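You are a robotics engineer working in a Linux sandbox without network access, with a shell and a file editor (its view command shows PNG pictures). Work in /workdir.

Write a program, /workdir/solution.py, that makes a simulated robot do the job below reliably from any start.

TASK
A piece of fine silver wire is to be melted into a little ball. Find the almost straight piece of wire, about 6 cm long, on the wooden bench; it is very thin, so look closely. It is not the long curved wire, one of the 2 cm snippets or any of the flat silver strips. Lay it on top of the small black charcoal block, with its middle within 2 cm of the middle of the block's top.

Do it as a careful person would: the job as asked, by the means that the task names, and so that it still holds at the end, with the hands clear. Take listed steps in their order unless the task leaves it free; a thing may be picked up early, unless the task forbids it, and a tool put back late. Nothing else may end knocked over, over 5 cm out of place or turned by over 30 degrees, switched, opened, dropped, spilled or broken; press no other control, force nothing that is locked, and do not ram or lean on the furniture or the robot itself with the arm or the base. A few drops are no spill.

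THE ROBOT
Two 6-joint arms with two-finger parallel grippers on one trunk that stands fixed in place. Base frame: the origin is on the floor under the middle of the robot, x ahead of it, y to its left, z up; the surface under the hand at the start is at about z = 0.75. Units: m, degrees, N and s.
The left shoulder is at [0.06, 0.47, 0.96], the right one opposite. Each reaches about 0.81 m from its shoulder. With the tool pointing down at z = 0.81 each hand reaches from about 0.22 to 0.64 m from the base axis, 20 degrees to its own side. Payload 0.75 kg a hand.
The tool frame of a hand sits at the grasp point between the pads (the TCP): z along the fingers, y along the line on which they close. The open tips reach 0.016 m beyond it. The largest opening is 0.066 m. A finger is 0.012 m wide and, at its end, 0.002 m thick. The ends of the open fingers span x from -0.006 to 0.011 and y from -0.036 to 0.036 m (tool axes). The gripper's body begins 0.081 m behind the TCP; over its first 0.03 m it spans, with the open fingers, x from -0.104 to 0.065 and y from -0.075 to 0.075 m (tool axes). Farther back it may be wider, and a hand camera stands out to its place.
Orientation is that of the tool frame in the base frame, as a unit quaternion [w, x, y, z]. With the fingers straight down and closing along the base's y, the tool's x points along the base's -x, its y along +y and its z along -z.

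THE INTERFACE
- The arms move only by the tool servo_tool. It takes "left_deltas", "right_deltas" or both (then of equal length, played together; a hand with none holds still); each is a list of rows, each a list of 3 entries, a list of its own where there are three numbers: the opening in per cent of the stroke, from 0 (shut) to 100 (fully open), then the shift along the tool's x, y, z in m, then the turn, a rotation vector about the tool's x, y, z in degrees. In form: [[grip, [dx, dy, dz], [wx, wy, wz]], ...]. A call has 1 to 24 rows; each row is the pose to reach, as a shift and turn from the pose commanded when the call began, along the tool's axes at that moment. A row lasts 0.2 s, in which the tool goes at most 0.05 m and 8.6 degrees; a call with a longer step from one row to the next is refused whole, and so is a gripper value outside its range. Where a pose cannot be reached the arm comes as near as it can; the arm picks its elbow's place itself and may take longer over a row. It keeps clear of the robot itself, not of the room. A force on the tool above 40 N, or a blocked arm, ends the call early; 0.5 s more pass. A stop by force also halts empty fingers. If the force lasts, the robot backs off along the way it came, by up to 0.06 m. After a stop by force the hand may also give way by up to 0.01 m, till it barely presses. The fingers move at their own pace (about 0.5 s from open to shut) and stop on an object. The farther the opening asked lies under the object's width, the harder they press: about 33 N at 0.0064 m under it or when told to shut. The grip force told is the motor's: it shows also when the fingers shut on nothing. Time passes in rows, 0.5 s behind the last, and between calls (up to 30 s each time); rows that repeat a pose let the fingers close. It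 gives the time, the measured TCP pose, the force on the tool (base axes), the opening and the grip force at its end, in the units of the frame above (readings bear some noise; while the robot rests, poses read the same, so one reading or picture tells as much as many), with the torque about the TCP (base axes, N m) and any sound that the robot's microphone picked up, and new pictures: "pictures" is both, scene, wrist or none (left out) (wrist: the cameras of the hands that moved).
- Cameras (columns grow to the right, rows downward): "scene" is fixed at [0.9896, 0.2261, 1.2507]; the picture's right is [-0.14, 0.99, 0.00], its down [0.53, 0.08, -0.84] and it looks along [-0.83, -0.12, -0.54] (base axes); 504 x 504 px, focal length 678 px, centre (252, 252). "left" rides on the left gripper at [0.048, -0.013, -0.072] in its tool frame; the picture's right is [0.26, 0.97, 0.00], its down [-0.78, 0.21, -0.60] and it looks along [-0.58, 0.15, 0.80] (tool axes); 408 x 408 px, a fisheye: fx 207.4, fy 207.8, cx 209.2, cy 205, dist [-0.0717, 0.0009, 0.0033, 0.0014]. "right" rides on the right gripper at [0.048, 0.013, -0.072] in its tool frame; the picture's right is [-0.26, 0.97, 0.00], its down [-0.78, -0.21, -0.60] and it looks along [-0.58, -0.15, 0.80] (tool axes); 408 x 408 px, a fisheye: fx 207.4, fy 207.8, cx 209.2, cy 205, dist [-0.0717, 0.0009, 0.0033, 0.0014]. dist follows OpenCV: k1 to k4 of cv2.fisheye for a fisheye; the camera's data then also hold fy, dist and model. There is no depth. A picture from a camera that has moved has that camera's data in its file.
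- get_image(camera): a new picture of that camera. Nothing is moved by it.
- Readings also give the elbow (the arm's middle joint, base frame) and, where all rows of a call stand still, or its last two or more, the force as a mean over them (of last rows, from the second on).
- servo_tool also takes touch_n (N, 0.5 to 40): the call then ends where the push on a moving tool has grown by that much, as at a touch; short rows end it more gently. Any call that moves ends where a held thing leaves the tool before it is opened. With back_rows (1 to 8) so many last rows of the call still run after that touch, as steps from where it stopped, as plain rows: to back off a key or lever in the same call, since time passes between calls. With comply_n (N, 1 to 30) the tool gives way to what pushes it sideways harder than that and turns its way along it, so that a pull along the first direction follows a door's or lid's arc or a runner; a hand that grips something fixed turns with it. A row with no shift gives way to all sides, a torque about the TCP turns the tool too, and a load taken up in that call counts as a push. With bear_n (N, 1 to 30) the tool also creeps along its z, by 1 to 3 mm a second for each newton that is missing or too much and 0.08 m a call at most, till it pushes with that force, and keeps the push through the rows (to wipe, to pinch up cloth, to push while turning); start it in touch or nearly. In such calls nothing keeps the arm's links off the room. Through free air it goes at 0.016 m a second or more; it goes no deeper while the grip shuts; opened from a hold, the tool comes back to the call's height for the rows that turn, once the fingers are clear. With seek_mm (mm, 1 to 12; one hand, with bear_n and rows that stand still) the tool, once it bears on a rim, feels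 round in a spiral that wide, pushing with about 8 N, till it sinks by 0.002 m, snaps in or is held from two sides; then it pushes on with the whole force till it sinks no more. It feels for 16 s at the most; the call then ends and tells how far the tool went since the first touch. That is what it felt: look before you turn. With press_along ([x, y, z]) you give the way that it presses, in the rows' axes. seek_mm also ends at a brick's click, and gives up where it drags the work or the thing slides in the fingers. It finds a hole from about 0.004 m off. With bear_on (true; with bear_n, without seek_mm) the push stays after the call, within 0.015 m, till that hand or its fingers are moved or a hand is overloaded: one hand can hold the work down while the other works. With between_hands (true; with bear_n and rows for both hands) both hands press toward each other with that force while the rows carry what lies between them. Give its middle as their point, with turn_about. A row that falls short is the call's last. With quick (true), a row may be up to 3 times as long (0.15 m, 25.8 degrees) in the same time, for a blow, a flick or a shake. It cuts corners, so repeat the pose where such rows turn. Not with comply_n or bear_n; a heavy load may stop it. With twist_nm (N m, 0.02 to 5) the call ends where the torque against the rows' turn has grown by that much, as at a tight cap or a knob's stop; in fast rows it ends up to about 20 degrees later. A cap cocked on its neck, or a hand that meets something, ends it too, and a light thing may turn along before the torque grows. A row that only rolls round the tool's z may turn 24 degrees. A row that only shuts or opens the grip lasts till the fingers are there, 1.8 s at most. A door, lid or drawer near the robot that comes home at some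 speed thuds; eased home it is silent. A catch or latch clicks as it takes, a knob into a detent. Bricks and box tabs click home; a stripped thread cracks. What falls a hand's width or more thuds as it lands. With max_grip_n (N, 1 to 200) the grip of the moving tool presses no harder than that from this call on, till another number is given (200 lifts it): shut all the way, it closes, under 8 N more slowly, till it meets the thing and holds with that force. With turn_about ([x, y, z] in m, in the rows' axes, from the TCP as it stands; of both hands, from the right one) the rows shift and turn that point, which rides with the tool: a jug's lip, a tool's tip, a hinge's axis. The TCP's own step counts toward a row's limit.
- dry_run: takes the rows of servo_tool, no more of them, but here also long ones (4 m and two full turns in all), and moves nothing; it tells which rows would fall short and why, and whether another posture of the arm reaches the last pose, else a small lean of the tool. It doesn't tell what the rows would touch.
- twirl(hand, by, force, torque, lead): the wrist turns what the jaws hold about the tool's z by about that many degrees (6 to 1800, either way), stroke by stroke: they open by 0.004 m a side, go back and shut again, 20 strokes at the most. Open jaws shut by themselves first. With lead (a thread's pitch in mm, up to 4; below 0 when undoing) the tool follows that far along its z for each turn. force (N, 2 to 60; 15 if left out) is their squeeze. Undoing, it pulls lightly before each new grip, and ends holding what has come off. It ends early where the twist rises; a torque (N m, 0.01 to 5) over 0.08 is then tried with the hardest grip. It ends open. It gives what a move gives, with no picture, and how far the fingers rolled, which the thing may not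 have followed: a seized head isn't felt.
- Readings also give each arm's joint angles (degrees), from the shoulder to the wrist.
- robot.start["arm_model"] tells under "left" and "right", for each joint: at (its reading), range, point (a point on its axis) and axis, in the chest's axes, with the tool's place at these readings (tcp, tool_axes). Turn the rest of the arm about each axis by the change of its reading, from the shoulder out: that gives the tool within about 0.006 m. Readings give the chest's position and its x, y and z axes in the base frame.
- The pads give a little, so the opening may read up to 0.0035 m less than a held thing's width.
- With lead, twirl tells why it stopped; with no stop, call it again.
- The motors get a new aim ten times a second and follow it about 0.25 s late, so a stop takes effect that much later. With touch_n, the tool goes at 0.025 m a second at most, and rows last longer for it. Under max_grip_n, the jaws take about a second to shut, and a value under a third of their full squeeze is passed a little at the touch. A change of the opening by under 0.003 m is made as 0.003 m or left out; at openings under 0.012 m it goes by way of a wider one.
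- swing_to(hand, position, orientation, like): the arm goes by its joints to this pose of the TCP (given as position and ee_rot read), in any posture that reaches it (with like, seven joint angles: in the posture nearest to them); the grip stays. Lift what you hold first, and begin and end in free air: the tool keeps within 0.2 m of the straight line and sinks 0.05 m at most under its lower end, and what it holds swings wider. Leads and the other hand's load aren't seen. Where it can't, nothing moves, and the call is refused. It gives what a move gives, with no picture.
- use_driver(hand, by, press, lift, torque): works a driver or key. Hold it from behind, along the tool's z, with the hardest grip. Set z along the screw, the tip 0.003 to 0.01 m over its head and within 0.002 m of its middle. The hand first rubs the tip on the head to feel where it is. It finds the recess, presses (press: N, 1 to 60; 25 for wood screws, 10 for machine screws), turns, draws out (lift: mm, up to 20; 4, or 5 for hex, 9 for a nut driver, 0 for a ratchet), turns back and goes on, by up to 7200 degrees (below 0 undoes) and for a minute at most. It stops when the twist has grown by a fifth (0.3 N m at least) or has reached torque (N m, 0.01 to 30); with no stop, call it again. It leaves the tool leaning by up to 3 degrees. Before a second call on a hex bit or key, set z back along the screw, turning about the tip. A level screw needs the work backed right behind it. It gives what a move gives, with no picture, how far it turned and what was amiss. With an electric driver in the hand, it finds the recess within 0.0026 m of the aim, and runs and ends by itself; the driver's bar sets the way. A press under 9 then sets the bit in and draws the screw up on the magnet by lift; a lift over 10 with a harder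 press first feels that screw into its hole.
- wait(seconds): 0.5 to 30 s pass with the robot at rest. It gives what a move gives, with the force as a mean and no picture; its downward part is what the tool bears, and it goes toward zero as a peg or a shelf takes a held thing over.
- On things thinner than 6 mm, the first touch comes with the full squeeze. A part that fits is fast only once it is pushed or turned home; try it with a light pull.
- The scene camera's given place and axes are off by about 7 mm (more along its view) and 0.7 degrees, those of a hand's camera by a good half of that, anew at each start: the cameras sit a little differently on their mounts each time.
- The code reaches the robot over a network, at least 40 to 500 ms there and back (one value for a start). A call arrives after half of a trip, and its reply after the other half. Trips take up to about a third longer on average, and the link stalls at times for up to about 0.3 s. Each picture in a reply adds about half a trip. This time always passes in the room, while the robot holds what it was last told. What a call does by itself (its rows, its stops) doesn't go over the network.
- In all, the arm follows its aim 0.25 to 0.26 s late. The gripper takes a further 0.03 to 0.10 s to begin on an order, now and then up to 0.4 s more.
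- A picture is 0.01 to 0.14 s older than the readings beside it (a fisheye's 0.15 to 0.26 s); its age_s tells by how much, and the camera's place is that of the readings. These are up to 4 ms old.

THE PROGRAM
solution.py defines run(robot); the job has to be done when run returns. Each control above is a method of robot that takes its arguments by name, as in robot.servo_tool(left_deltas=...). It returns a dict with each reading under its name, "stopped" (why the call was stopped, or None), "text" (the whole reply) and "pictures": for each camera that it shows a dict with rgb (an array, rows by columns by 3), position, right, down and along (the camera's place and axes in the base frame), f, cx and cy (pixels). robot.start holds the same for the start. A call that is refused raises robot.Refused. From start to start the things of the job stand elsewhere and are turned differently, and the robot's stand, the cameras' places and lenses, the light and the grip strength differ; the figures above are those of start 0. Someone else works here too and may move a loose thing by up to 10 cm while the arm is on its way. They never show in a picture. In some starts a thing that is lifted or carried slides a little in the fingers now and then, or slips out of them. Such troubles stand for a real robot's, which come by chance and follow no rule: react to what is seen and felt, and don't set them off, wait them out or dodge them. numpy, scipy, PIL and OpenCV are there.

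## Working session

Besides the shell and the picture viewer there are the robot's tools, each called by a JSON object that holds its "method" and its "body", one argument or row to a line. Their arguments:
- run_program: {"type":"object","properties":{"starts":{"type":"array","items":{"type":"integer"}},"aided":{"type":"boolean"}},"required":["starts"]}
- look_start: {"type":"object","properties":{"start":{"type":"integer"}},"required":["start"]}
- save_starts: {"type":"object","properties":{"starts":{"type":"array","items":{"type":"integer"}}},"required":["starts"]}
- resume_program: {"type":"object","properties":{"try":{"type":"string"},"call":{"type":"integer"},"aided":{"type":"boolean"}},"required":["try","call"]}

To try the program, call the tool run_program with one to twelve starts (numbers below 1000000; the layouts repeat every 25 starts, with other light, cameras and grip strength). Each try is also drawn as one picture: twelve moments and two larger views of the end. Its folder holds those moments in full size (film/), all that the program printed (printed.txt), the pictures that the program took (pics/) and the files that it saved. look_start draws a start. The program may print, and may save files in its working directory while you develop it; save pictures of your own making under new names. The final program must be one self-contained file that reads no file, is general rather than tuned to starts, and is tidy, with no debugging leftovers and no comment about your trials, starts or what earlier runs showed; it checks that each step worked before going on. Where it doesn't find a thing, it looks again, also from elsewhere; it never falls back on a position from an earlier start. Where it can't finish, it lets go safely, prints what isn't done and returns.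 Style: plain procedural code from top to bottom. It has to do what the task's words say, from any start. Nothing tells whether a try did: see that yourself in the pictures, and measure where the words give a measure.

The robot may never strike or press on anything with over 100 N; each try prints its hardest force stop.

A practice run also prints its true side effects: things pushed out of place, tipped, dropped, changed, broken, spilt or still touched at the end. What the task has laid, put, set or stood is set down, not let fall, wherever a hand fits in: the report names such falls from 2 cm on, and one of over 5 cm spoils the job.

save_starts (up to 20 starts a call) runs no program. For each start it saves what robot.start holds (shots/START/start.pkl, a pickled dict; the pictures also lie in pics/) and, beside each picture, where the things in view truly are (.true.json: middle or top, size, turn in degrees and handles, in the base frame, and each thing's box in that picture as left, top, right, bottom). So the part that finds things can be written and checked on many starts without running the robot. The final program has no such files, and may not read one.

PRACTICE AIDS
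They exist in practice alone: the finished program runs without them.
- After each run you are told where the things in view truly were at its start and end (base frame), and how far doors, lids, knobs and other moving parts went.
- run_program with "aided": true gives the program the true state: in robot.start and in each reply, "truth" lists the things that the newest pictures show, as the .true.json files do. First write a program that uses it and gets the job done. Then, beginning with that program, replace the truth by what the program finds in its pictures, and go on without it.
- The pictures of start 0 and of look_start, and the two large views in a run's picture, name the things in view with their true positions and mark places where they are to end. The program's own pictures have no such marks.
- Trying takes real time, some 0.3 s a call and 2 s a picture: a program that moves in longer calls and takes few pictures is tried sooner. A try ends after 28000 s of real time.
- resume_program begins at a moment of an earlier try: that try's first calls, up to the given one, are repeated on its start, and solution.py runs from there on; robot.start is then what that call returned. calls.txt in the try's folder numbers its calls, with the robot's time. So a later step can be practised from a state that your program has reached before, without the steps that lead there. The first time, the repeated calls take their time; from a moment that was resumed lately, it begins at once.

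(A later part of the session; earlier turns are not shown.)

```bash
cd /workdir; cat src/plan.py; sed -n 1,250p src/job.py
```

```text
# ---------------------------------------------------------------- where the hand and the wire may go

SPAN = 0.017
HAND = np.array([[[-0.035, -0.075, -0.14], [0.035, 0.075, -0.096]],  # boxes in tool axes, from the fingertips: the rail,
                 [[-0.115, -0.026, -0.17], [0, 0.026, -0.096]],  # the housing,
                 [[0, -0.028, -0.14], [0.067, 0.002, -0.08]],  # the camera,
                 [[-0.04, -0.04, -0.25], [0.04, 0.04, -0.096]],  # the wrist
                 [[-0.02, -0.045, -0.096], [0.02, 0.045, 0]]])  # and the fingers
BODY = np.array([low + (high - low) * share / 2 for low, high in HAND[:3] for share in np.ndindex(3, 3, 3)])
FINGERS = np.array([[x * height, y * (0.017 + height * 0.55), -height] for x in (-0.4, 0.4) for y in (-1, 0, 1)
                    for height in (0, 0.03, 0.06)])
PLACES = MAP[20:460:3, 100:580:3]
HEADINGS = np.arange(-90, 90, 7.5)
bench = dict(torch=np.zeros((0, 4)))


def torch_gap(tips, axes):
    """How far the hand stays from the torch, with the fingertips at these places."""
    balls, gap = bench['torch'], np.full(tips.shape[:-1], 0.05)
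    near = (np.linalg.norm(balls[:1, :2] - tips[..., None, :2], axis=-1) < 0.24).any(-1)
    if near.any():
        local = (balls[:, :3] - tips[near][:, None]) @ axes
        beyond = np.array([np.maximum(low - local, local - high).T for low, high in HAND])
        outside = np.linalg.norm(np.maximum(beyond, 0), axis=1) + np.minimum(beyond.max(1), 0)
        gap[near] = np.minimum((outside - balls[:, 3:]).min((0, 1)), 0.05)
    return gap


def clearance(tip, axes):
    """How far the hand stays from the torch, and above the block and the other tall things."""
    points, room = tip + np.r_[BODY, FINGERS] @ axes.T, torch_gap(tip, axes)
    if 'tall' in bench:
        away = read_map(bench['tall'], points[None])[0] - np.repeat([0.02, 0], [len(BODY), len(FINGERS)])
        room = min(room, np.maximum(away, points[:, 2] - BENCH_Z - 0.075).min())
        near = np.abs(in_block(bench['block'], points)) < BLOCK[:2] / 2 + 0.006
        room = np.where(near.all(1), 2 * (points[:, 2] - BENCH_Z - BLOCK[2]), room).min()
    return room


def strain(tip, axes):
    """How awkward a pose is: stretched out, close to something, or with the wrist rolled near its stop."""
    wrist = wrist_place(tip, axes)
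    reach, roll = np.linalg.norm(wrist), abs(wrap(bearing(-axes[:, 0]) - bearing(wrist)))
    farthest = min(0.597, 0.59 + wrist[2] / 4)  # with the wrist low, the shoulder meets its stop sooner
    return (np.interp(reach, [0.565, 0.578, 0.7], [0, 0.5, 13]) + 300 * max(reach - farthest, 0)
            + np.interp(clearance(tip, axes), [-0.05, 0, 0.008, 0.02], [30, 7, 2.5, 0]) + np.interp(roll, [140, 168, 180], [0, 2.8, 16]))


def depth(points):
    """How far in from the bench's near edge."""
    return (points - bench['edge']['at']) @ unit(bench['edge']['heading'])


def stretch(points):
    """How far the wrist is from the shoulder when the hand stands upright there."""
    return np.linalg.norm(points - shoulder_place() - arm['shift'] + 0.215 * arm['twist'][2], axis=-1)


def elbow_room(points, heading):
    """How far from the torch the upright hand can stay on a wire with this heading, turned as the wrist allows."""
    outward = bearing(points - shoulder_place())
    return np.max([np.where(np.abs(wrap(tool - outward)) < 160, torch_gap(points, tool_axes(tool)), -1)
                   for tool in (heading + 90, heading - 90)], 0)


def must_lean(points, heading):
    """Where the hand cannot stand nearly upright on a wire with this heading, for want of reach or for the torch."""
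    far = stretch(points) - np.abs((points - shoulder_place()) @ unit(heading + 90)) * 0.028 > 0.587
    return far | (elbow_room(points, heading) < 0.012)


def in_block(block, points):
    """How far from the block's middle, along it and across it."""
    return (points - block['at']) @ np.array([unit(block['heading']), unit(block['heading'] + 90)]).T


def beside_block(block, margin):
    return (np.abs(in_block(block, MAP)) < BLOCK[:2] / 2 + margin).all(2)


def beside_wire(wire, margin):
    cells = np.ones(MAP.shape[:2], np.uint8)
    line = (arc(wire, np.linspace(-WIRE_LENGTH / 2, WIRE_LENGTH / 2, 9)) - MAP[0, 0])[:, 1::-1] * 1000
    cv2.polylines(cells, [line.round().astype(np.int32)], False, 0)
    return ndimage.distance_transform_edt(cells) < margin * 1000


def without_wire(things, wire):
    """The map of things, less the wire and the specks that its glints leave beside it."""
    things = things * ~beside_wire(wire, 0.003)
    groups, count = ndimage.label(things > 0, np.ones((3, 3)))
    weight = np.where(beside_wire(wire, 0.015), 1, 40)
    return things * (ndimage.sum_labels(weight, groups, np.arange(count + 1)) >= 40)[groups]


def attachment(wire):
    """How much a line seems part of something else: it goes on at both ends, or runs into a handle."""
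    things = (bench['things'] > 0.7).astype(np.uint8)
    beyond = arc(wire, np.outer([1, -1], np.arange(0.033, 0.046, 0.001)))
    thin, wide = (read_map(image, beyond).mean(1) for image in (cv2.dilate(things, disc(1)), cv2.morphologyEx(things, cv2.MORPH_OPEN, disc(3))))
    return 0.6 * max(thin.min() - 0.5, 0) + 0.2 * wide.max()


def nearness(cells):
    gap = ndimage.distance_transform_edt(~cells) if cells.any() else np.full(cells.shape, 99.0)
    return 12 * cells + 4 * np.exp(-gap / 1.3) + 0.04 * np.exp(-gap / 6)


def plan_routes():
    """For each place and heading of the wire, the next one on the safest way to the edge, where it lies square.

    The wire follows the fingertips best lengthwise, so turns and sideways moves cost more.
    """
    things, thick = bench['things'], cv2.dilate(bench['thick'].astype(np.uint8), disc(5)) > 0
    for_wire = np.maximum(nearness(things > 0.7), 0.05 * nearness(things > 0.2))
    for_fingers = np.maximum(2 * for_wire, nearness(thick))
    offsets = np.dstack(np.mgrid[-32:33, -32:33]) / 1000
    inside, leaning, cost = depth(PLACES), np.array([must_lean(PLACES, heading) for heading in HEADINGS]), []
    for heading in HEADINGS:
        along, across = np.abs(offsets @ unit(heading)[:2]), np.abs(offsets @ unit(heading + 90)[:2])
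        wire, fingers = (along < WIRE_LENGTH / 2) & (across < 0.0015), (np.abs(along - SPAN - 0.001) < 0.0015) & (across < 0.006)
        risk = cv2.filter2D(for_wire, -1, wire / 3) + cv2.filter2D(for_fingers, -1, fingers / 3)
        cost.append(1 + 3 * np.maximum(read_map(risk, PLACES), 0)
                    + np.interp(elbow_room(PLACES, heading), [-0.04, 0, 0.015, 0.035], [60, 15, 2, 0]))
    cost = np.array(cost) + np.interp(stretch(PLACES), [0.56, 0.587, 0.602, 0.68, 0.72], [0, 1.5, 12, 16, 200]) + 3 * leaning
    cost += np.interp(inside, [0.015, 0.027], [300, 0])
    nodes = np.arange(cost.size).reshape(cost.shape)
    links = [(nodes, np.roll(nodes, 1, 0), 12 * (cost + np.roll(cost, 1, 0)) + 1e5 * (leaning | np.roll(leaning, 1, 0)))]
    rows, columns = inside.shape
    for i, j in ((1, 0), (0, 1), (1, 1), (1, -1), (2, 1), (2, -1), (1, 2), (1, -2)):
        here = np.s_[..., :rows - i, max(-j, 0):columns - max(j, 0)]
        there = np.s_[..., i:, max(j, 0):columns - max(-j, 0)]
        sideways = np.interp(np.abs(wrap(bearing(np.array([i, j])) - HEADINGS, 180)), [0, 14, 90], [0, 0.2, 6])[:, None, None]
        toll = (cost[here] + cost[there]) * (1 + sideways) + 100 * sideways * (leaning[here] | leaning[there])
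        links.append((nodes[here], nodes[there], 3 * np.hypot(i, j) * toll))
    starts, ends, lengths = [np.concatenate([link[k].ravel() for link in links]) for k in range(3)]
    square = np.abs(HEADINGS - bench['edge']['heading'])[:, None, None] < 4
    goals = square & (np.abs(inside - 0.03) < 0.0016) & (np.abs(stretch(PLACES) - 0.46) < 0.1) & (cost < 4)
    if not goals.any():
        raise Stuck("there is no free place at the bench's edge")
    graph = sparse.csr_matrix((lengths, (starts, ends)), shape=(cost.size, cost.size))
    to_go, ahead, _ = dijkstra(graph, directed=False, indices=nodes[goals], return_predecessors=True, min_only=True)
    bench.update({'cost': cost, 'leaning': leaning, 'to go': to_go, 'next': ahead})


def node_at(step):
    """The node of the plan that is nearest to this x, y and heading."""
    cell = np.round(np.r_[(step[2] + 90) / 7.5, (step[:2] - PLACES[0, 0, :2]) / 0.003]).astype(int)
    return np.ravel_multi_index(cell, bench['cost'].shape, mode=('wrap', 'clip', 'clip'))


def route_from(start):
    """The planned way of the wire as rows of x, y, heading, cost and whether the hand must lean."""
    route, node, heading = [], node_at(start), start[2]
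    while node >= 0:
        k, i, j = np.unravel_index(node, bench['cost'].shape)
        heading += wrap(HEADINGS[k] - heading, 180)
        route.append([*PLACES[i, j, :2], heading, bench['cost'][k, i, j], bench['leaning'][k, i, j]])
        node = bench['next'][node]
    route = np.array(route + route[-1:] * 2)
    return np.c_[ndimage.uniform_filter1d(route[:, :4], 5, axis=0, mode='nearest'), route[:, 4]]


# ---------------------------------------------------------------- moving about and looking

OPEN, SPREAD, AJAR, SHUT = 100, 52, 28, 0
HOVER = 0.033
NOWHERE = np.zeros(MAP.shape[:2], np.float32)
SURVEY = [(0.42, 0.05, 0.94, -45, 10), (0.58, 0.13, 0.94, -30, 15), (0.47, 0.24, 0.94, -30, -5),
          (0.52, 0.18, 0.86, -10, -5), (0.47, 0.07, 0.86, -40, 0), (0.37, 0.0, 0.86, -45, -10),
          (0.36, 0.1, 0.86, -110, 0), (0.37, 0.19, 0.86, 0, -10)]


def crossing(tip, axes, height, fineness=1):
    """Poses on a level, straight way from above the fingertips to above the goal."""
    here, first, last = tip_pose()[0], joints(), joints_for(tip, axes)
    count = fineness * int(np.ceil(max(np.linalg.norm((tip - here)[:2]) / 0.06, np.abs(last - first)[3:].max() / 45, 1)))
    return [(level(here + share * (tip - here), height), arm['twist'] @ forward(first + share * (last - first))[1])
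            for share in np.linspace(0, 1, count + 1)]


def travel(robot, tip, axes, grip):
    """Up, across and down to the goal; higher where the way would pass too close to the block or the torch."""
    here, turned = tip_pose()
    room = min(0.012, clearance(here, turned), clearance(tip, axes)) - 0.002
    if clearance(tip, axes) < 0:
        return False
    for height in np.maximum([0, BENCH_Z + 0.05, 0.93], max(here[2], tip[2])):
        if min(clearance(*pose) for pose in crossing(tip, axes, height, 6)) > room:
            break
    way = crossing(tip, axes, height)
    way = way[int(way[0][0][2] - here[2] < 0.012):len(way) - int(way[-1][0][2] - tip[2] < 0.012)]
    return all(go(robot, *pose, grip, hold=0) for pose in way) and go(robot, tip, axes, grip, hold=2)


def look(robot, reaches=(14, 5, 3)):
    """A picture from the hand. Where it can be fitted to the bench's grain, it also tells where the hand truly is."""
    view = make_view(robot.get_image(camera='left')['pictures']['left'])
    position, axes = read_pose(arm['reply'])
    tip, at, aim = position + axes @ arm['tip'], view['at'], view['axes']
    view['clear'] = clear_of_fingers(view, tip, axes, arm['reply']['left_finger_gap'])
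    view['at'], view['axes'] = tip + arm['shift'] + arm['twist'] @ (at - tip), arm['twist'] @ aim
    fitted = register(view, bench['grain'], reaches) or register(view, bench['grain'], (35, 12, 5, 3))
    if fitted:
        arm['twist'] = fitted['axes'] @ aim.T
        arm['shift'] = fitted['at'] + arm['twist'] @ (tip - at) - tip
    else: note('no registration')  # dev
    LOG[-1].update(view=dict(at=(fitted or view)['at'], axes=(fitted or view)['axes'], fitted=bool(fitted)), pose=(position, axes, arm['reply']['left_finger_gap'], arm['tip']))  # dev
    arm['view'] = dict(fitted or view, fitted=bool(fitted))
    return arm['view']


def overview(robot):
    """A new picture from the scene camera, with its corrected pose."""
    view = make_view(robot.get_image(camera='scene')['pictures']['scene'])
    return dict(view, at=bench['scene']['at'], axes=bench['scene']['axes'])


def block_has_moved(robot):
    """Whether the hand's last picture shows wood in the block's place, or the scene camera something new there."""
    near, points = arm['view'], top_of(bench['block'])
    if near['fitted'] and (sample(near, cv2.erode(near['wood'] * near['clear'], disc(1)), points) > 0.99).mean() > 0.45:
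        note('  wood in the place of the block')  # dev
        return True
    view = overview(robot)
    free = sample(view, cv2.erode(view['plain'], disc(2)), points) > 0.99
    note('  block free %.2f same %.2f' % (free.mean(), np.corrcoef([mottling(some, points)[free] for some in (view, bench['scene'])])[0, 1] if free.sum() > 9 else 9))  # dev
    return free.mean() > 0.75 and np.corrcoef([mottling(some, points)[free] for some in (view, bench['scene'])])[0, 1] < 0.6


def get_ready(robot):
    """Clears the scene camera's view, maps the bench's grain with it and finds the fingertips in the hand's camera."""
    start = robot.start
    arm.update(model=start['arm_model']['left'], chest=np.array(start['chest position']), reply=start,
               command=read_pose(start), grip=OPEN, holding=False, sag=SAG.copy(), follow=0.6,
               tip=np.array([0.004, 0, 0.015]), shift=np.zeros(3), twist=np.eye(3))
    position, axes = read_pose(start, 'right')
    aside = axes.T @ (np.array([0.3, -0.38, 1.05]) - position)
    shares = np.linspace(0, 1, int(np.linalg.norm(aside) / 0.045) + 2)[1:]
    robot.servo_tool(right_deltas=[[OPEN, list(aside * share), [0, 0, 0]] for share in shares])
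    go(robot, np.array([0.3, 0.45, 1.03]), tool_axes(0), OPEN)
    bench['scene'] = make_view(robot.get_image(camera='scene')['pictures']['scene'])
    bench['grain'] = wood_grain(bench['scene'])
    for x, y, z, heading, lean in SURVEY[:3]:
        go(robot, np.array([x, y, z]), tool_axes(heading, lean), OPEN, hold=3)
        view = make_view(robot.get_image(camera='left')['pictures']['left'])
        position, axes = read_pose(arm['reply'])
        tip, miss = find_fingertips(dict(view, at=axes.T @ (view['at'] - position), axes=axes.T @ view['axes']))
        note('tips', np.round(tip * 1000, 1), round(miss, 1))  # dev
        if miss < 2.5:
            arm['tip'] = tip
            return
    raise Stuck("the fingertips were not found in the hand's camera")


def survey(robot, offset):
    """Looks over the bench, first from above the torch and then from lower down."""
    views = []
    for poses in (SURVEY[:3], SURVEY[3:]):
        for x, y, z, heading, lean in poses:
            pose = np.array([x, y, z]) + offset, tool_axes(heading + 500 * offset[1], lean)
            if clearance(*pose) > 0.015 and travel(robot, *pose, OPEN):
                views += [view for view in [look(robot, (25, 10, 4))] if view['fitted']]
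        if not views:
            raise Stuck("the hand's camera does not recognise the bench")
        if not len(bench['torch']):
            bench['torch'] = find_torch(views, bench['scene'])
    if 'edge' in bench:
        bench['scene'] = overview(robot)
    else:
        bench['scene'], *views = true_up(bench['scene'], views)
    map_bench(views)


def map_bench(views):
    """Finds the bench's edge, the torch, the block and all that shines."""
    grains = [wood_grain(view) for view in views + [bench['scene']]]
    seen = sum(grain[1] for grain in grains)
    bench['grain'] = sum(grain[0] for grain in grains) / np.maximum(seen, 1), np.minimum(seen, 1)
    bench.update(edge=find_edge(views), torch=find_torch(views, bench['scene']), block=find_block(views),
                 shiny=find_shiny(views))
    on_bench, block = depth(MAP) > 0.006, bench['block']
    block['top'] = sum(mottling(view, top_of(block)) / pixel_size(view, block['at']) ** 2
                       for view in views + [bench['scene']] if shown(view, top_of(block)).all())
    bulky = find_bulky(views) & on_bench & ~beside_block(block, 0.02)
    round_torch = (np.linalg.norm(MAP[..., None, :2] - bench['torch'][:1, :2], axis=3) < 0.06).any(2)
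    bench['tall'] = ndimage.distance_transform_edt((solid(bulky, 7) == 0) | round_torch).astype(np.float32) / 1000
    bench['thick'] = (solid(bulky, 7) > 0) | beside_block(block, 0.002)
    bench['things'] = np.maximum(find_small(bench['shiny']) * on_bench * ~beside_block(block, 0.01), bulky | bench['thick'])
    note('survey', len(views), 'block', mm(block['at']), block['heading'], round(block['score'], 2), 'torch', len(bench['torch']), mm(bench['torch'][:1, :2]), mm(bench['torch'][8::3, :2].mean(0)), 'edge', mm(bench['edge']['at'][0]))  # dev


def lines_in(views, others, bare):
    """The thin lines that these views show, leaving out those that belong to other things."""
    def lines(points, hidden=0.3):
        line, seen = np.array([thin_lines(view, points, bare) for view in views], np.float32).swapaxes(0, 1)
        line = np.sqrt((seen * line ** 2).sum(0) / np.maximum(seen.sum(0), 1))
        return np.where(seen.any(0) & (read_map(others, points) < 0.5), line, np.float32(hidden))

    return lines


def measure_wire(lines, guess, reach, swing):
    """The wire near its guessed place and heading."""
    wires = find_wires(lines, guess['at'], reach, guess['heading'] + np.arange(-swing, swing + 1, 2.5), 0.0005)
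    wire = max(wires, key=lambda wire: wire['score'] - 3 * np.linalg.norm(wire['at'] - guess['at']))
    return fit_ends(lines, find_wires(lines, wire['at'], 0.003, wire['heading'] + np.arange(-1.5, 2, 1), 0.0005)[0])


def look_at_wire(robot, wire, hold, others, reach=0.02, swing=25, sure=0.55):
    """Hovers over the wire with the hand turned for this hold, and measures it; from more places if it shows dimly."""
    tip = hold['tip'] + 0.008 * unit(bearing(-hold['axes'][:, 0]))
    tip = level(tip + max(0.004 - depth(tip), 0) * unit(bench['edge']['heading']), BENCH_Z + HOVER)
    aside = [tip + way * 0.022 * unit(wire['heading']) for way in (1, -1)]
    aside = min(aside, key=lambda place: strain(place, hold['axes']) + (depth(place) < 0.004))
    views, found = [], dict(wire, score=0)
    for place, enough in ((tip, sure), (aside, sure), (tip + 0.006 * UP, sure - 0.15)):
        if found['score'] < enough and travel(robot, place, hold['axes'], hold['grip'] if hold['steps'] else OPEN):
            views.append(look(robot))
            if np.linalg.norm(tip_pose()[0] - place) > 0.009 and go(robot, place, hold['axes'], arm['grip'], hold=2):
                views[-1] = look(robot)
            wires = [measure_wire(lines_in(some, others, depth(MAP) < 0.004), wire, reach, swing)
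                     for some in (views, views[-1:])[:len(views)]]
            found = max(wires + [found], key=lambda wire: wire['score'])
            note('  look' + '2' * (len(views) - 1), mm(found['at'][:2]), round(found['heading']), found['side'], 'score %.2f' % found['score'], 'miss', mm([(found['at'] - wire['at']) @ unit(wire['heading']), (found['at'] - wire['at']) @ unit(wire['heading'] + 90)]), round(found['heading'] - wire['heading']), 'truth', wire_truth())  # dev
    return found


def search_wire(robot):
    """Surveys the bench and looks closely at the likeliest lines, from other places too till one is the wire."""
    for offset in ([0, 0, 0], [-0.03, -0.05, 0], [0.01, 0.05, 0]):
        survey(robot, np.array(offset))
        if bench['block']['score'] < 0.2:
            continue
        guesses = find_wires(lambda points: np.where(depth(points) < 0.004, 0.35, shiny_lines(bench['shiny'], points)),
                             level([0.44, 0.09]), 0.25, np.arange(-90, 90, 2.5), 0.001)
        guesses = [guess for guess in guesses if depth(guess['at']) > 0
                   and read_map(bench['thick'], arc(guess, [np.linspace(-0.025, 0.025, 11)])).mean() < 0.15]
        guesses = [dict(guess, score=guess['score'] - attachment(guess)) for guess in guesses]
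        guesses = sorted(guesses + bench.pop('last seen', []), key=lambda guess: -guess['score'])
        note('guesses', *['%.2f%s' % (g['score'], mm(g['at'][:2])) for g in guesses[:4]])  # dev
        best = dict(score=1.05)
        for guess in guesses[:4]:
            things = without_wire(bench['things'], guess)
            hold = pressing_hold(guess, [as_step(guess)], must_lean(guess['at'], guess['heading']))
            hold = min(hold, raking_hold(guess, 0, 5), key=lambda hold: hold['strain'])
            if guess['score'] + 0.75 < best['score'] or hold['strain'] > 13:
                continue
            wire = look_at_wire(robot, guess, hold, things, 0.01, 5, 0.75)
            if wire['score'] > 0.35 and wire['score'] + guess['score'] > best['score']:
                best = dict(score=wire['score'] + guess['score'], wire=wire, things=without_wire(things, wire))
        if 'wire' in best:
            touched = (best['things'] > 0.7) & beside_wire(best['wire'], 0.004)
            bench.update(things=best['things'], touched=cv2.dilate(touched.astype(np.uint8), disc(4)))
            return best['wire']
    raise Stuck('the short wire and the block were not both found on the bench')


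# ---------------------------------------------------------------- sliding the wire to the edge

def as_step(wire):
    return np.r_[wire['at'][:2], wire['heading']]


def carried(wire, step, tip, axes):
    """The pose of fingertips that have slid the wire to this step (x, y, heading)."""
    spin = turn(np.radians(step[2] - wire['heading']) * UP)
    return level(step) + spin @ (tip - wire['at']), spin @ axes


def pressing_hold(wire, steps, leaning, along=None):
    """The easiest pose that presses on the wire for these steps: with spread fingers, or with shut ones on one spot.

    Across the wire the hand can lean only a little, or the fingers' corners would stand on the bench.
    """
    if leaning and along is None:
        along = SPAN * np.sign(unit(wire['heading']) @ (shoulder_place() - wire['at']))
    tip, holds = arc(wire, [-SPAN, SPAN] if along is None else [along]).mean(0), []
    for skew, side in itertools.product((0,) if along is None else (0, 25, -25), (90, -90)):
        heading = wire['heading'] + side + skew
        outward = [np.sign(unit(heading + way) @ (tip - shoulder_place())) for way in (0, 90)]
        for lean in (0, 1.5, 3, 4.5):
            for roll in range(0, 41, 8) if leaning else (0,):
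                axes = tool_axes(heading, lean * outward[0], roll * outward[1])
                cost = max(strain(*pose) for pose in [(tip, axes)] + [carried(wire, step, tip, axes) for step in steps])
                cost += (1 + leaning) * (lean / 2.5) ** 2 + roll / 30 + abs(skew) / 20
                cost += 0.15 * np.linalg.norm(rotation(axes @ tip_pose()[1].T))
                place = tip + 0.001 * UP + lean * outward[0] * 0.0003 * unit(heading)
                holds.append(dict(tip=place, axes=axes, grip=SPREAD if along is None else SHUT, steps=steps, strain=cost))
    return min(holds, key=lambda hold: hold['strain'])


def drawing_hold(wire, length):
    """Draws the wire lengthwise by the end that leads."""
    start, along = as_step(wire), 0.02 * np.sign(length)
    shift = length * unit(wire['heading'])
    leaning = any(must_lean(arc(wire, along) + share * shift, wire['heading']) for share in (0, 1))
    return pressing_hold(wire, [start + shift / 2, start + shift], leaning, along)


def far_side(wire):
    """The heading across the wire that leads away from the shoulder."""
    return wire['heading'] + 90 * np.sign(unit(wire['heading'] + 90) @ (wire['at'] - shoulder_place()))


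def rake_to_freedom(wire):
    """How far the wire has to be raked, over free wood, to where the hand can stand upright on it; 0 if it cannot."""
    lengths = np.arange(0, 0.028, 0.003)
    nodes = [node_at(as_step(wire) - length * unit(far_side(wire))) for length in lengths]
    cost, leaning, to_go = (bench[name].flat[nodes] for name in ('cost', 'leaning', 'to go'))
    fit = ~leaning & (np.maximum.accumulate(cost) < cost[0] + 4) & (to_go < to_go[0] - 150)
```

```bash
cd /workdir; sed -n 250,600p src/job.py
```

```text
    fit = ~leaning & (np.maximum.accumulate(cost) < cost[0] + 4) & (to_go < to_go[0] - 150)
    return lengths[fit][:3].max() + 0.005 if leaning[0] and fit.any() else 0


def raking_hold(wire, length, toll):
    """For a wire that lies crosswise out of reach: the leaning fingers stand behind it and push it toward the shoulder."""
    away, start = far_side(wire), as_step(wire)
    tip, shift = arc(wire, [-SPAN, SPAN]).mean(0) + 0.011 * unit(away) + 0.002 * UP, length * unit(away)
    holds = [dict(tip=tip, axes=axes, grip=SPREAD, steps=[start - shift / 2, start - shift], strain=strain(tip, axes) + lean / 6 + toll)
             for lean in range(6, 34, 3) for axes in (tool_axes(away, lean), tool_axes(away + 180, -lean))]
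    return min(holds, key=lambda hold: hold['strain'])


def pushing_hold(wire, crossed):
    """For a wire that lies across another: one finger stands beside it and pushes it off the other's nearer end."""
    def beside(side):
        points = patch(arc(wire, crossed), wire['heading'] + side, np.arange(0.008, 0.03, 0.001), np.arange(-0.015, 0.015, 0.001))
        return read_map(bench['things'], points).sum()

    way = unit(wire['heading'] + min((90, -90), key=beside))
    start = as_step(wire)
    tip = arc(wire, crossed - np.copysign(max(abs(crossed), 0.014), crossed)) + (SPAN - 0.006) * way + 0.003 * UP
    holds = [dict(tip=tip, axes=axes, grip=SPREAD, steps=[start + 0.012 * way, start + 0.024 * way], strain=strain(tip, axes))
             for axes in (tool_axes(bearing(way) - side, 0, side / 15) for side in (90, -90))]
    return min(holds, key=lambda hold: hold['strain'])


def overhang(wire):
    """How far the wire's end stands out over the edge, and the wire's heading in over the bench."""
    skew = wrap(wire['heading'] - bench['edge']['heading'], 180)
    return WIRE_LENGTH / 2 - depth(wire['at']) / max(np.cos(np.radians(skew)), 0.1), bench['edge']['heading'] + skew


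def shuffled(start, end, legs):
    """Steps to the end that also go to and fro lengthwise, where there is most room: a wire that slides turns easily."""
    def steps(offsets):
        travelled = np.cumsum(np.abs(np.diff(np.r_[0, offsets])))
        way = start + (travelled / travelled[-1])[:, None] * (end - start)
        return [step + offset * unit(step[2]) for step, offset in zip(way, offsets)]

    def risk(way):
        return sum(bench['cost'].flat[node_at(step)] for first, last in zip([start] + way, way) for step in np.linspace(first, last, 4))

    return min((steps(np.r_[np.resize([far, far - 0.02 * np.sign(far)], legs), 0])
                for far in (0.01, -0.01, 0.014, -0.014, 0.018, -0.018)), key=risk)


def next_steps(start):
    """As much of the route as one stroke should do, and whether the hand must lean for it."""
    route = route_from(start)
    leaning = route[0, 4]
    if leaning:  # pressed on one spot, the wire follows only lengthwise
        across = unit(start[2] + 90)
        drift = (route[:, :3] - start) @ across
        route[:, :2] -= (drift - np.clip(drift, -0.003, 0.003))[:, None] * across[:2]
        route[:, 2] = start[2]
    moves = route[:, :3] - start
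    gone = np.cumsum(np.hypot(*np.diff(route[:, :2], axis=0, prepend=route[:1, :2]).T) * np.interp(route[:, 3], [3, 10], [1, 1.6]))
    aside = np.abs([move @ unit(start[2] + move[2] / 2 + 90) for move in moves]) + SPAN * np.radians(np.abs(moves[:, 2]))
    allowed = 0.0035 / np.clip(1 - arm['follow'], 0.35, 0.5)  # a wire that slips out from under a fingertip shoots away
    last = max(np.searchsorted(np.maximum.accumulate(np.maximum(gone / 0.045, aside / allowed)), 1) - 1, 2)
    switches = np.flatnonzero(route[:, 4] != leaning)
    if len(switches):
        last = min(last, switches[0] + 2)
        if leaning:  # a little farther than needed, since such strokes fall short
            route[last, :2] += 0.005 * unit(start[2])[:2] * np.sign(moves[last] @ unit(start[2]))
    length = np.hypot(*moves[last, :2])
    if not leaning and aside[last] > 0.002 + 0.2 * length:
        return shuffled(start, route[last, :3], 2 + (aside[last] > 0.005)), False
    count = int(length / 0.013) + 1
    return [route[round(last * (k + 1) / count), :3] for k in range(count)], leaning


def next_hold(wire, idle=0):
    """What to do next with the wire, after so many strokes in vain: a hold and its steps, or none to pick it up."""
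    out, inward = overhang(wire)
    skew, start = abs(inward - bench['edge']['heading']), as_step(wire)
    inner = np.sign(unit(wire['heading']) @ unit(inward))
    if skew < 22 and out > 0.014:
        tip = arc(wire, inner * (max(out - 0.015, 0.0015) - WIRE_LENGTH / 2))
        return dict(tip=tip, axes=tool_axes(inward + 180, 8), grip=AJAR, steps=[])
    along = np.linspace(-WIRE_LENGTH / 2, WIRE_LENGTH / 2, 30)
    touching = along[read_map(bench['touched'], arc(wire, [along]))[0] > 0.5]
    if len(touching) and np.abs(touching).min() < 0.017:  # pressed onto another wire, it would drag that along
        return pushing_hold(wire, touching.mean())
    if len(touching):
        way = -1 if touching.mean() > 0 else 1
        return drawing_hold(wire, way * min((way * touching).max() + WIRE_LENGTH / 2 + 0.008, 0.03))
    if skew < 18 and out > -0.012:
        shift = (out - 0.019) * unit(inward)
        return pressing_hold(wire, [start + shift / 2, start + shift], False, inner * 0.012)
    if depth(arc(wire, [-SPAN, SPAN])).min() < 0.006:
        shift = 0.024 * unit(bench['edge']['heading'])
        return pressing_hold(wire, [start + shift / 2, start + shift], False, inner * 0.008)
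    if idle in (4, 6):
        costs = {length: bench['cost'].flat[node_at(start + length * unit(wire['heading']))] for length in (0.014, -0.014)}
        return drawing_hold(wire, min(costs, key=costs.get))
    holds, excess = [pressing_hold(wire, *next_steps(start))], stretch(wire['at']) - 0.583
    if rake_to_freedom(wire):
        holds.append(raking_hold(wire, max(rake_to_freedom(wire), 0.014), 2 * idle - 1.5))
    elif excess > 0.011:
        holds.append(raking_hold(wire, np.clip(excess, 0.014, 0.025), 5 - 2 * idle))
    return min(holds, key=lambda hold: hold['strain'])


def shifted(hold, wire, found):
    """The same hold, for the wire where it has now been found."""
    tip, axes = carried(wire, as_step(found), hold['tip'], hold['axes'])
    return dict(hold, tip=tip, axes=axes, steps=[step + as_step(found) - as_step(wire) for step in hold['steps']])


def slide(robot, wire, hold):
    """One stroke: lands on the wire, slides it by the hold's steps and lifts off. Gives where the wire should be."""
    if min(torch_gap(*carried(wire, step, hold['tip'], hold['axes'])) for step in hold['steps']) < 0:
        return wire
    landed = touch_down(robot, hold['tip'], hold['axes'], hold['grip'])
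    rest, (tip, axes) = slack(), tip_pose()
    note('stroke grip', hold['grip'], 'tool', round(bearing(-axes[:, 0])), 'lean', round(np.degrees(np.arccos(-axes[2, 2]))), 'r %.3f w %.3f q %.0f' % (stretch(tip), np.linalg.norm(wrist_place(tip, axes)), joints()[1]), 'land', landed, mm([(tip - hold['tip']) @ unit(wire['heading']), (tip - hold['tip']) @ unit(wire['heading'] + 90), tip[2] - BENCH_Z]), 'to', mm(hold['steps'][-1][:2]), round(hold['steps'][-1][2]), 'strain %.1f' % hold['strain'], 'sag', np.round(arm['sag'][1:3]).astype(int).tolist())  # dev
    if landed and abs((tip - hold['tip']) @ unit(wire['heading'] + 90)) < 0.0045:
        drag(robot, [carried(wire, step, tip, hold['axes']) for step in hold['steps']])
        end, turned = tip_pose()
        spin = np.degrees(rotation(turned @ axes.T)[2]) * (hold['grip'] == SPREAD)
        wire = dict(wire, at=level(end + turn(np.radians(spin) * UP) @ (wire['at'] - tip)),
                    heading=wire['heading'] + arm['follow'] * spin, spin=spin)
    lift_off(robot, rest)
    return wire


def slide_to_edge(robot, wire):
    """Stroke by stroke, with a look before each, till the wire's end can be taken. None if the wire is lost."""
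    plan_routes()
    pickle.dump({k: v for k, v in bench.items() if k in ('things', 'thick', 'edge', 'torch', 'block', 'shiny', 'tall', 'touched')}, open('bench%d.pkl' % len(LOG), 'wb'))  # dev
    before, idle, wavered = None, 0, False
    for stroke in range(70):
        if stroke == 4:
            bench['touched'] = NOWHERE
        hold = next_hold(wire, idle)
        found = look_at_wire(robot, wire, hold, bench['things'])
        if found['score'] < 0.3:
            found = look_at_wire(robot, wire, dict(hold, grip=OPEN), bench['things'], 0.05, 60)
            if found['score'] < 0.45:
                return None
        bench['last seen'] = [dict(found, score=0.6)]
        if idle > 7 or block_has_moved(robot):
            return None
        if abs(wire.get('spin', 0)) > 10:
            arm['follow'] = np.clip(arm['follow'] + 0.4 * (found['heading'] - wire['heading']) / wire['spin'], 0.3, 1)
        if before:
            moved = np.linalg.norm(found['at'] - before['at']) + SPAN * np.radians(abs(found['heading'] - before['heading']))
            idle = idle + 1 if moved < 0.004 else 0
        hold = shifted(hold, wire, found) if wavered and hold['steps'] else next_hold(found, idle)
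        before, wire, wavered = None, found, not wavered
        tip, axes = tip_pose()
        change = np.abs(rotation(hold['axes'] @ axes.T))
        if (change < [0.16, 0.16, 0.45]).all() and np.linalg.norm((hold['tip'] - tip)[:2]) < 0.05:
            if not hold['steps']:
                return wire
            before, wire, wavered = wire, slide(robot, wire, hold), False
    raise Stuck('the wire could not be slid to the edge')


# ---------------------------------------------------------------- picking it up and laying it down

def wire_in_hand(view, held):
    """Where the wire's middle is, in tool axes, by the arc that runs out from the fingers; None if there is none."""
    tip, axes = tip_pose()
    lines, fits = lines_in([view], NOWHERE, NOWHERE + 1), []
    root, heading = tip + axes @ held['root'], bearing(axes @ held['along'])
    along, across = np.arange(-40, 132) * 0.0005, np.arange(-24, 25) * 0.0005
    curve = 4 * WIRE_BOW / WIRE_LENGTH ** 2 * along * (along - 0.05)
    for swing in range(-36, 37, 2):
        for bow in (-1, 0, 1):
            points = patch(root, heading + swing, along, across) + bow * curve[:, None] * unit(heading + swing + 90)
            line = lines(points[:, 60:], 0.45)
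            strength = line[:, :70].mean(1)
            row = 17 + strength[17:32].argmax()
            end = 60 + np.cumsum(line[row - 2:row + 3].max(0) - 0.55).argmax()
            middle = points[row, end - round(WIRE_LENGTH / 0.001)]
            fits.append((strength[row] - np.median(strength), axes.T @ (middle - tip), axes.T @ unit(heading + swing)))
    score, middle, along = max(fits, key=lambda fit: fit[0])
    note('  in hand %.2f' % score, 'change', mm(middle - held['middle']), round(bearing(axes @ along) - heading), 'at', mm(tip + axes @ middle), wire_truth())  # dev
    if score < 0.35:
        return None
    return dict(held, middle=middle, along=along) if np.linalg.norm(middle - held['middle']) < 0.015 else held


def pinch(robot):
    """Shuts the fingers lightly, since a full squeeze can shoot out so thin a wire; anew if they stop short of it."""
    for limit in (2, 2, 2, 2, 6, 6):
        if arm['grip'] == SHUT:
            play(robot, [(AJAR,) + arm['command']] * 2)
        play(robot, [(SHUT,) + arm['command']] * 2, max_grip_n=limit)
        note('pinch', arm['reply']['left_finger_gap'], arm['reply']['left_finger_force'], wire_truth())  # dev
        if arm['reply']['left_finger_force'] > 0.8:
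            return


def pick_up(robot, wire):
    """Takes the wire by the end that stands out, lifts it and brings it in over the bench. None if that fails."""
    hold, inward = next_hold(wire), unit(overhang(wire)[1])
    for place in (hold['tip'], hold['tip'] - 0.003 * inward):
        settle(robot, joints_for(place + 0.008 * UP, hold['axes']), AJAR, step=0.008)
        settle(robot, joints_for(place - 0.011 * UP, hold['axes']), AJAR, step=0.004)
        tip, axes = tip_pose()
        if tip[2] < BENCH_Z - 0.0075:
            break
        note('did not get down', mm(tip - place))  # dev
    else:
        go(robot, tip + HOVER * UP, axes, AJAR, step=0.008)
        return None
    pinch(robot)
    tip, axes = tip_pose()
    arm.update(holding=True, home=(level(tip + 0.06 * inward, BENCH_Z + HOVER), axes))
    held = dict(root=axes.T @ (level(tip) - tip), middle=axes.T @ (wire['at'] - tip), along=axes.T @ inward)
    note('gripped', mm(tip - hold['tip']), 'overhang', mm(overhang(wire)[0]))  # dev
    go(robot, level(tip, BENCH_Z + 0.008), axes, SHUT, step=0.005)
    go(robot, *arm['home'], SHUT, step=0.012, hold=2)
    if arm['holding']:
        held = wire_in_hand(look(robot), held) or wire_in_hand(nudge(robot), held)
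    if arm['holding'] and not held:
        put_back(robot)
    return held if arm['holding'] else None


def nudge(robot):
    """Another look from a little aside, in other light."""
    tip, axes = tip_pose()
    go(robot, tip, turn(0.3 * UP * np.sign(-joints()[5])) @ axes, arm['grip'], hold=2)
    return look(robot)


def laying_pose(held, block):
    """The easiest pose with the wire's middle over the block's, and its free end and the fingertips just above the top."""
    along, poses = held['middle'] + WIRE_LENGTH / 2 * held['along'], []
    along /= np.linalg.norm(along)
    down = UP - along[2] * along
    down /= np.linalg.norm(down)
    upright, now = np.array([along, np.cross(-down, along), -down]), tip_pose()[1]
    for heading in range(-180, 180, 15):
        for roll in range(-30, 31, 6):
            axes = turn(np.radians(heading) * UP) @ turn([np.radians(roll), 0, 0]) @ upright
            tip = level(block['at'] - axes @ held['middle'], BENCH_Z + BLOCK[2] + 0.002 + 0.006 * np.abs(axes[2, :2]).sum())
            askew = abs(np.sin(np.radians(heading - block['heading'])))
            change = np.linalg.norm(rotation(axes @ now.T))
            poses.append((strain(tip + 0.015 * UP, axes) + abs(roll) / 40 + 0.6 * askew + 0.1 * change, tip, axes))
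    note('lay strain %.1f' % min(p[0] for p in poses))  # dev
    return min(poses, key=lambda pose: pose[0])[1:]


def carry(robot, tip, axes):
    """Brings the held wire there low over the bench, so that it cannot fall far."""
    way = crossing(tip, axes, BENCH_Z + HOVER + 0.002)
    return all(go(robot, *pose, SHUT, step=0.02, hold=2 * (pose is way[-1])) for pose in way[1:])


def let_go(robot, tip, axes):
    """Lowers the fingertips to that place and, if they get there, opens them a little and rises."""
    for _ in range(3):
        settle(robot, joints_for(tip, axes), SHUT, step=0.004)
        note('down', mm(tip_pose()[0] - tip), wire_truth())  # dev
        if np.linalg.norm(tip_pose()[0] - tip) < 0.007:
            break
        go(robot, level(tip, BENCH_Z + HOVER), axes, SHUT, step=0.006)
    else:
        return False
    play(robot, [(7,) + arm['command']] * 4)
    arm['holding'] = False
    note('loose', arm['reply']['left_finger_gap'], wire_truth())  # dev
    go(robot, tip + 0.012 * UP, axes, 7, step=0.004, max_grip_n=200)
    go(robot, tip + 0.03 * UP, axes, AJAR, hold=2)
    return True


def put_back(robot):
    """Sets the wire down on the bench where it was lifted in from the edge."""
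    tip, axes = arm['home']
    carry(robot, tip, axes)
    if not let_go(robot, level(tip, BENCH_Z + 0.003), axes):
        play(robot, [(AJAR,) + arm['command']] * 3, max_grip_n=200)
        arm['holding'] = False


def lay_down(robot, held):
    """Carries the wire to the block and sets it down there; back on the bench if the block has been moved."""
    tip, axes = laying_pose(held, bench['block'])
    for place in (arm['home'][0] + 0.02 * unit(bench['edge']['heading']), tip):
        carry(robot, place, axes)
        if not arm['holding'] and np.linalg.norm((tip_pose()[0] - tip)[:2]) > 0.04:
            return None
    view = look(robot)
    held = wire_in_hand(view, held) or held
    block = recognise_block(view, bench['block']) or recognise_block(nudge(robot), bench['block'])
    note('tool', round(bearing(-axes[:, 0])), round(np.degrees(np.arccos(-axes[2, 2]))), 'block', mm(bench['block']['at']), block_truth())  # dev
    if block:
        bench['block'], tip = block, level(block['at'] - axes @ held['middle'], tip[2])
        carry(robot, tip, axes)
        if let_go(robot, tip, axes):
            return dict(at=block['at'] + BLOCK[2] * UP, heading=bearing(axes @ held['along']))
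    put_back(robot)
    return None


def lies_on_block(robot, laid):
    """Looks at the block's top from up to three places, till the wire is seen near its middle."""
    (tip, axes), views = tip_pose(), []
    for shift in (0.005, -0.02, 0.02):
        place = tip + shift * unit(laid['heading'] + 180) + abs(shift) * UP
        if strain(place, axes) < strain(tip, axes) + 3 and go(robot, place, axes, AJAR, hold=2):
            views.append(look(robot))
            wires = [measure_wire(lines_in(some, NOWHERE, NOWHERE + 1), laid, 0.012, 35) for some in (views, views[-1:])]
            wire = max(wires, key=lambda wire: wire['score'])
            note('laid %.2f' % wire['score'], mm(wire['at'] - laid['at']), wire_truth(), block_truth())  # dev
            block = recognise_block(views[-1], bench['block'])
            if block and wire['score'] > 0.3 and np.linalg.norm((wire['at'] - block['at'])[:2]) < 0.018:
                return True
    return False


def do_job(robot):
    get_ready(robot)
    wire = None
    for _ in range(6):
        wire = slide_to_edge(robot, wire or search_wire(robot))
        held = wire and pick_up(robot, wire)
        if held:
            wire, laid = None, lay_down(robot, held)
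            if laid and lies_on_block(robot, laid):
                return
    raise Stuck('the wire did not stay in the fingers')


def run(robot):
    try:
        do_job(robot)
        print('Done: the wire lies on the charcoal block.')
    except (Stuck, robot.Refused) as reason:
        print('Not done: the wire is not seen to lie on the block;', reason)
        note('Not done:', reason)  # dev
    if arm['holding']:
        put_back(robot)
    tip, axes = tip_pose()
    go(robot, level(tip, max(tip[2], 0.95)), axes, arm['grip'])
```

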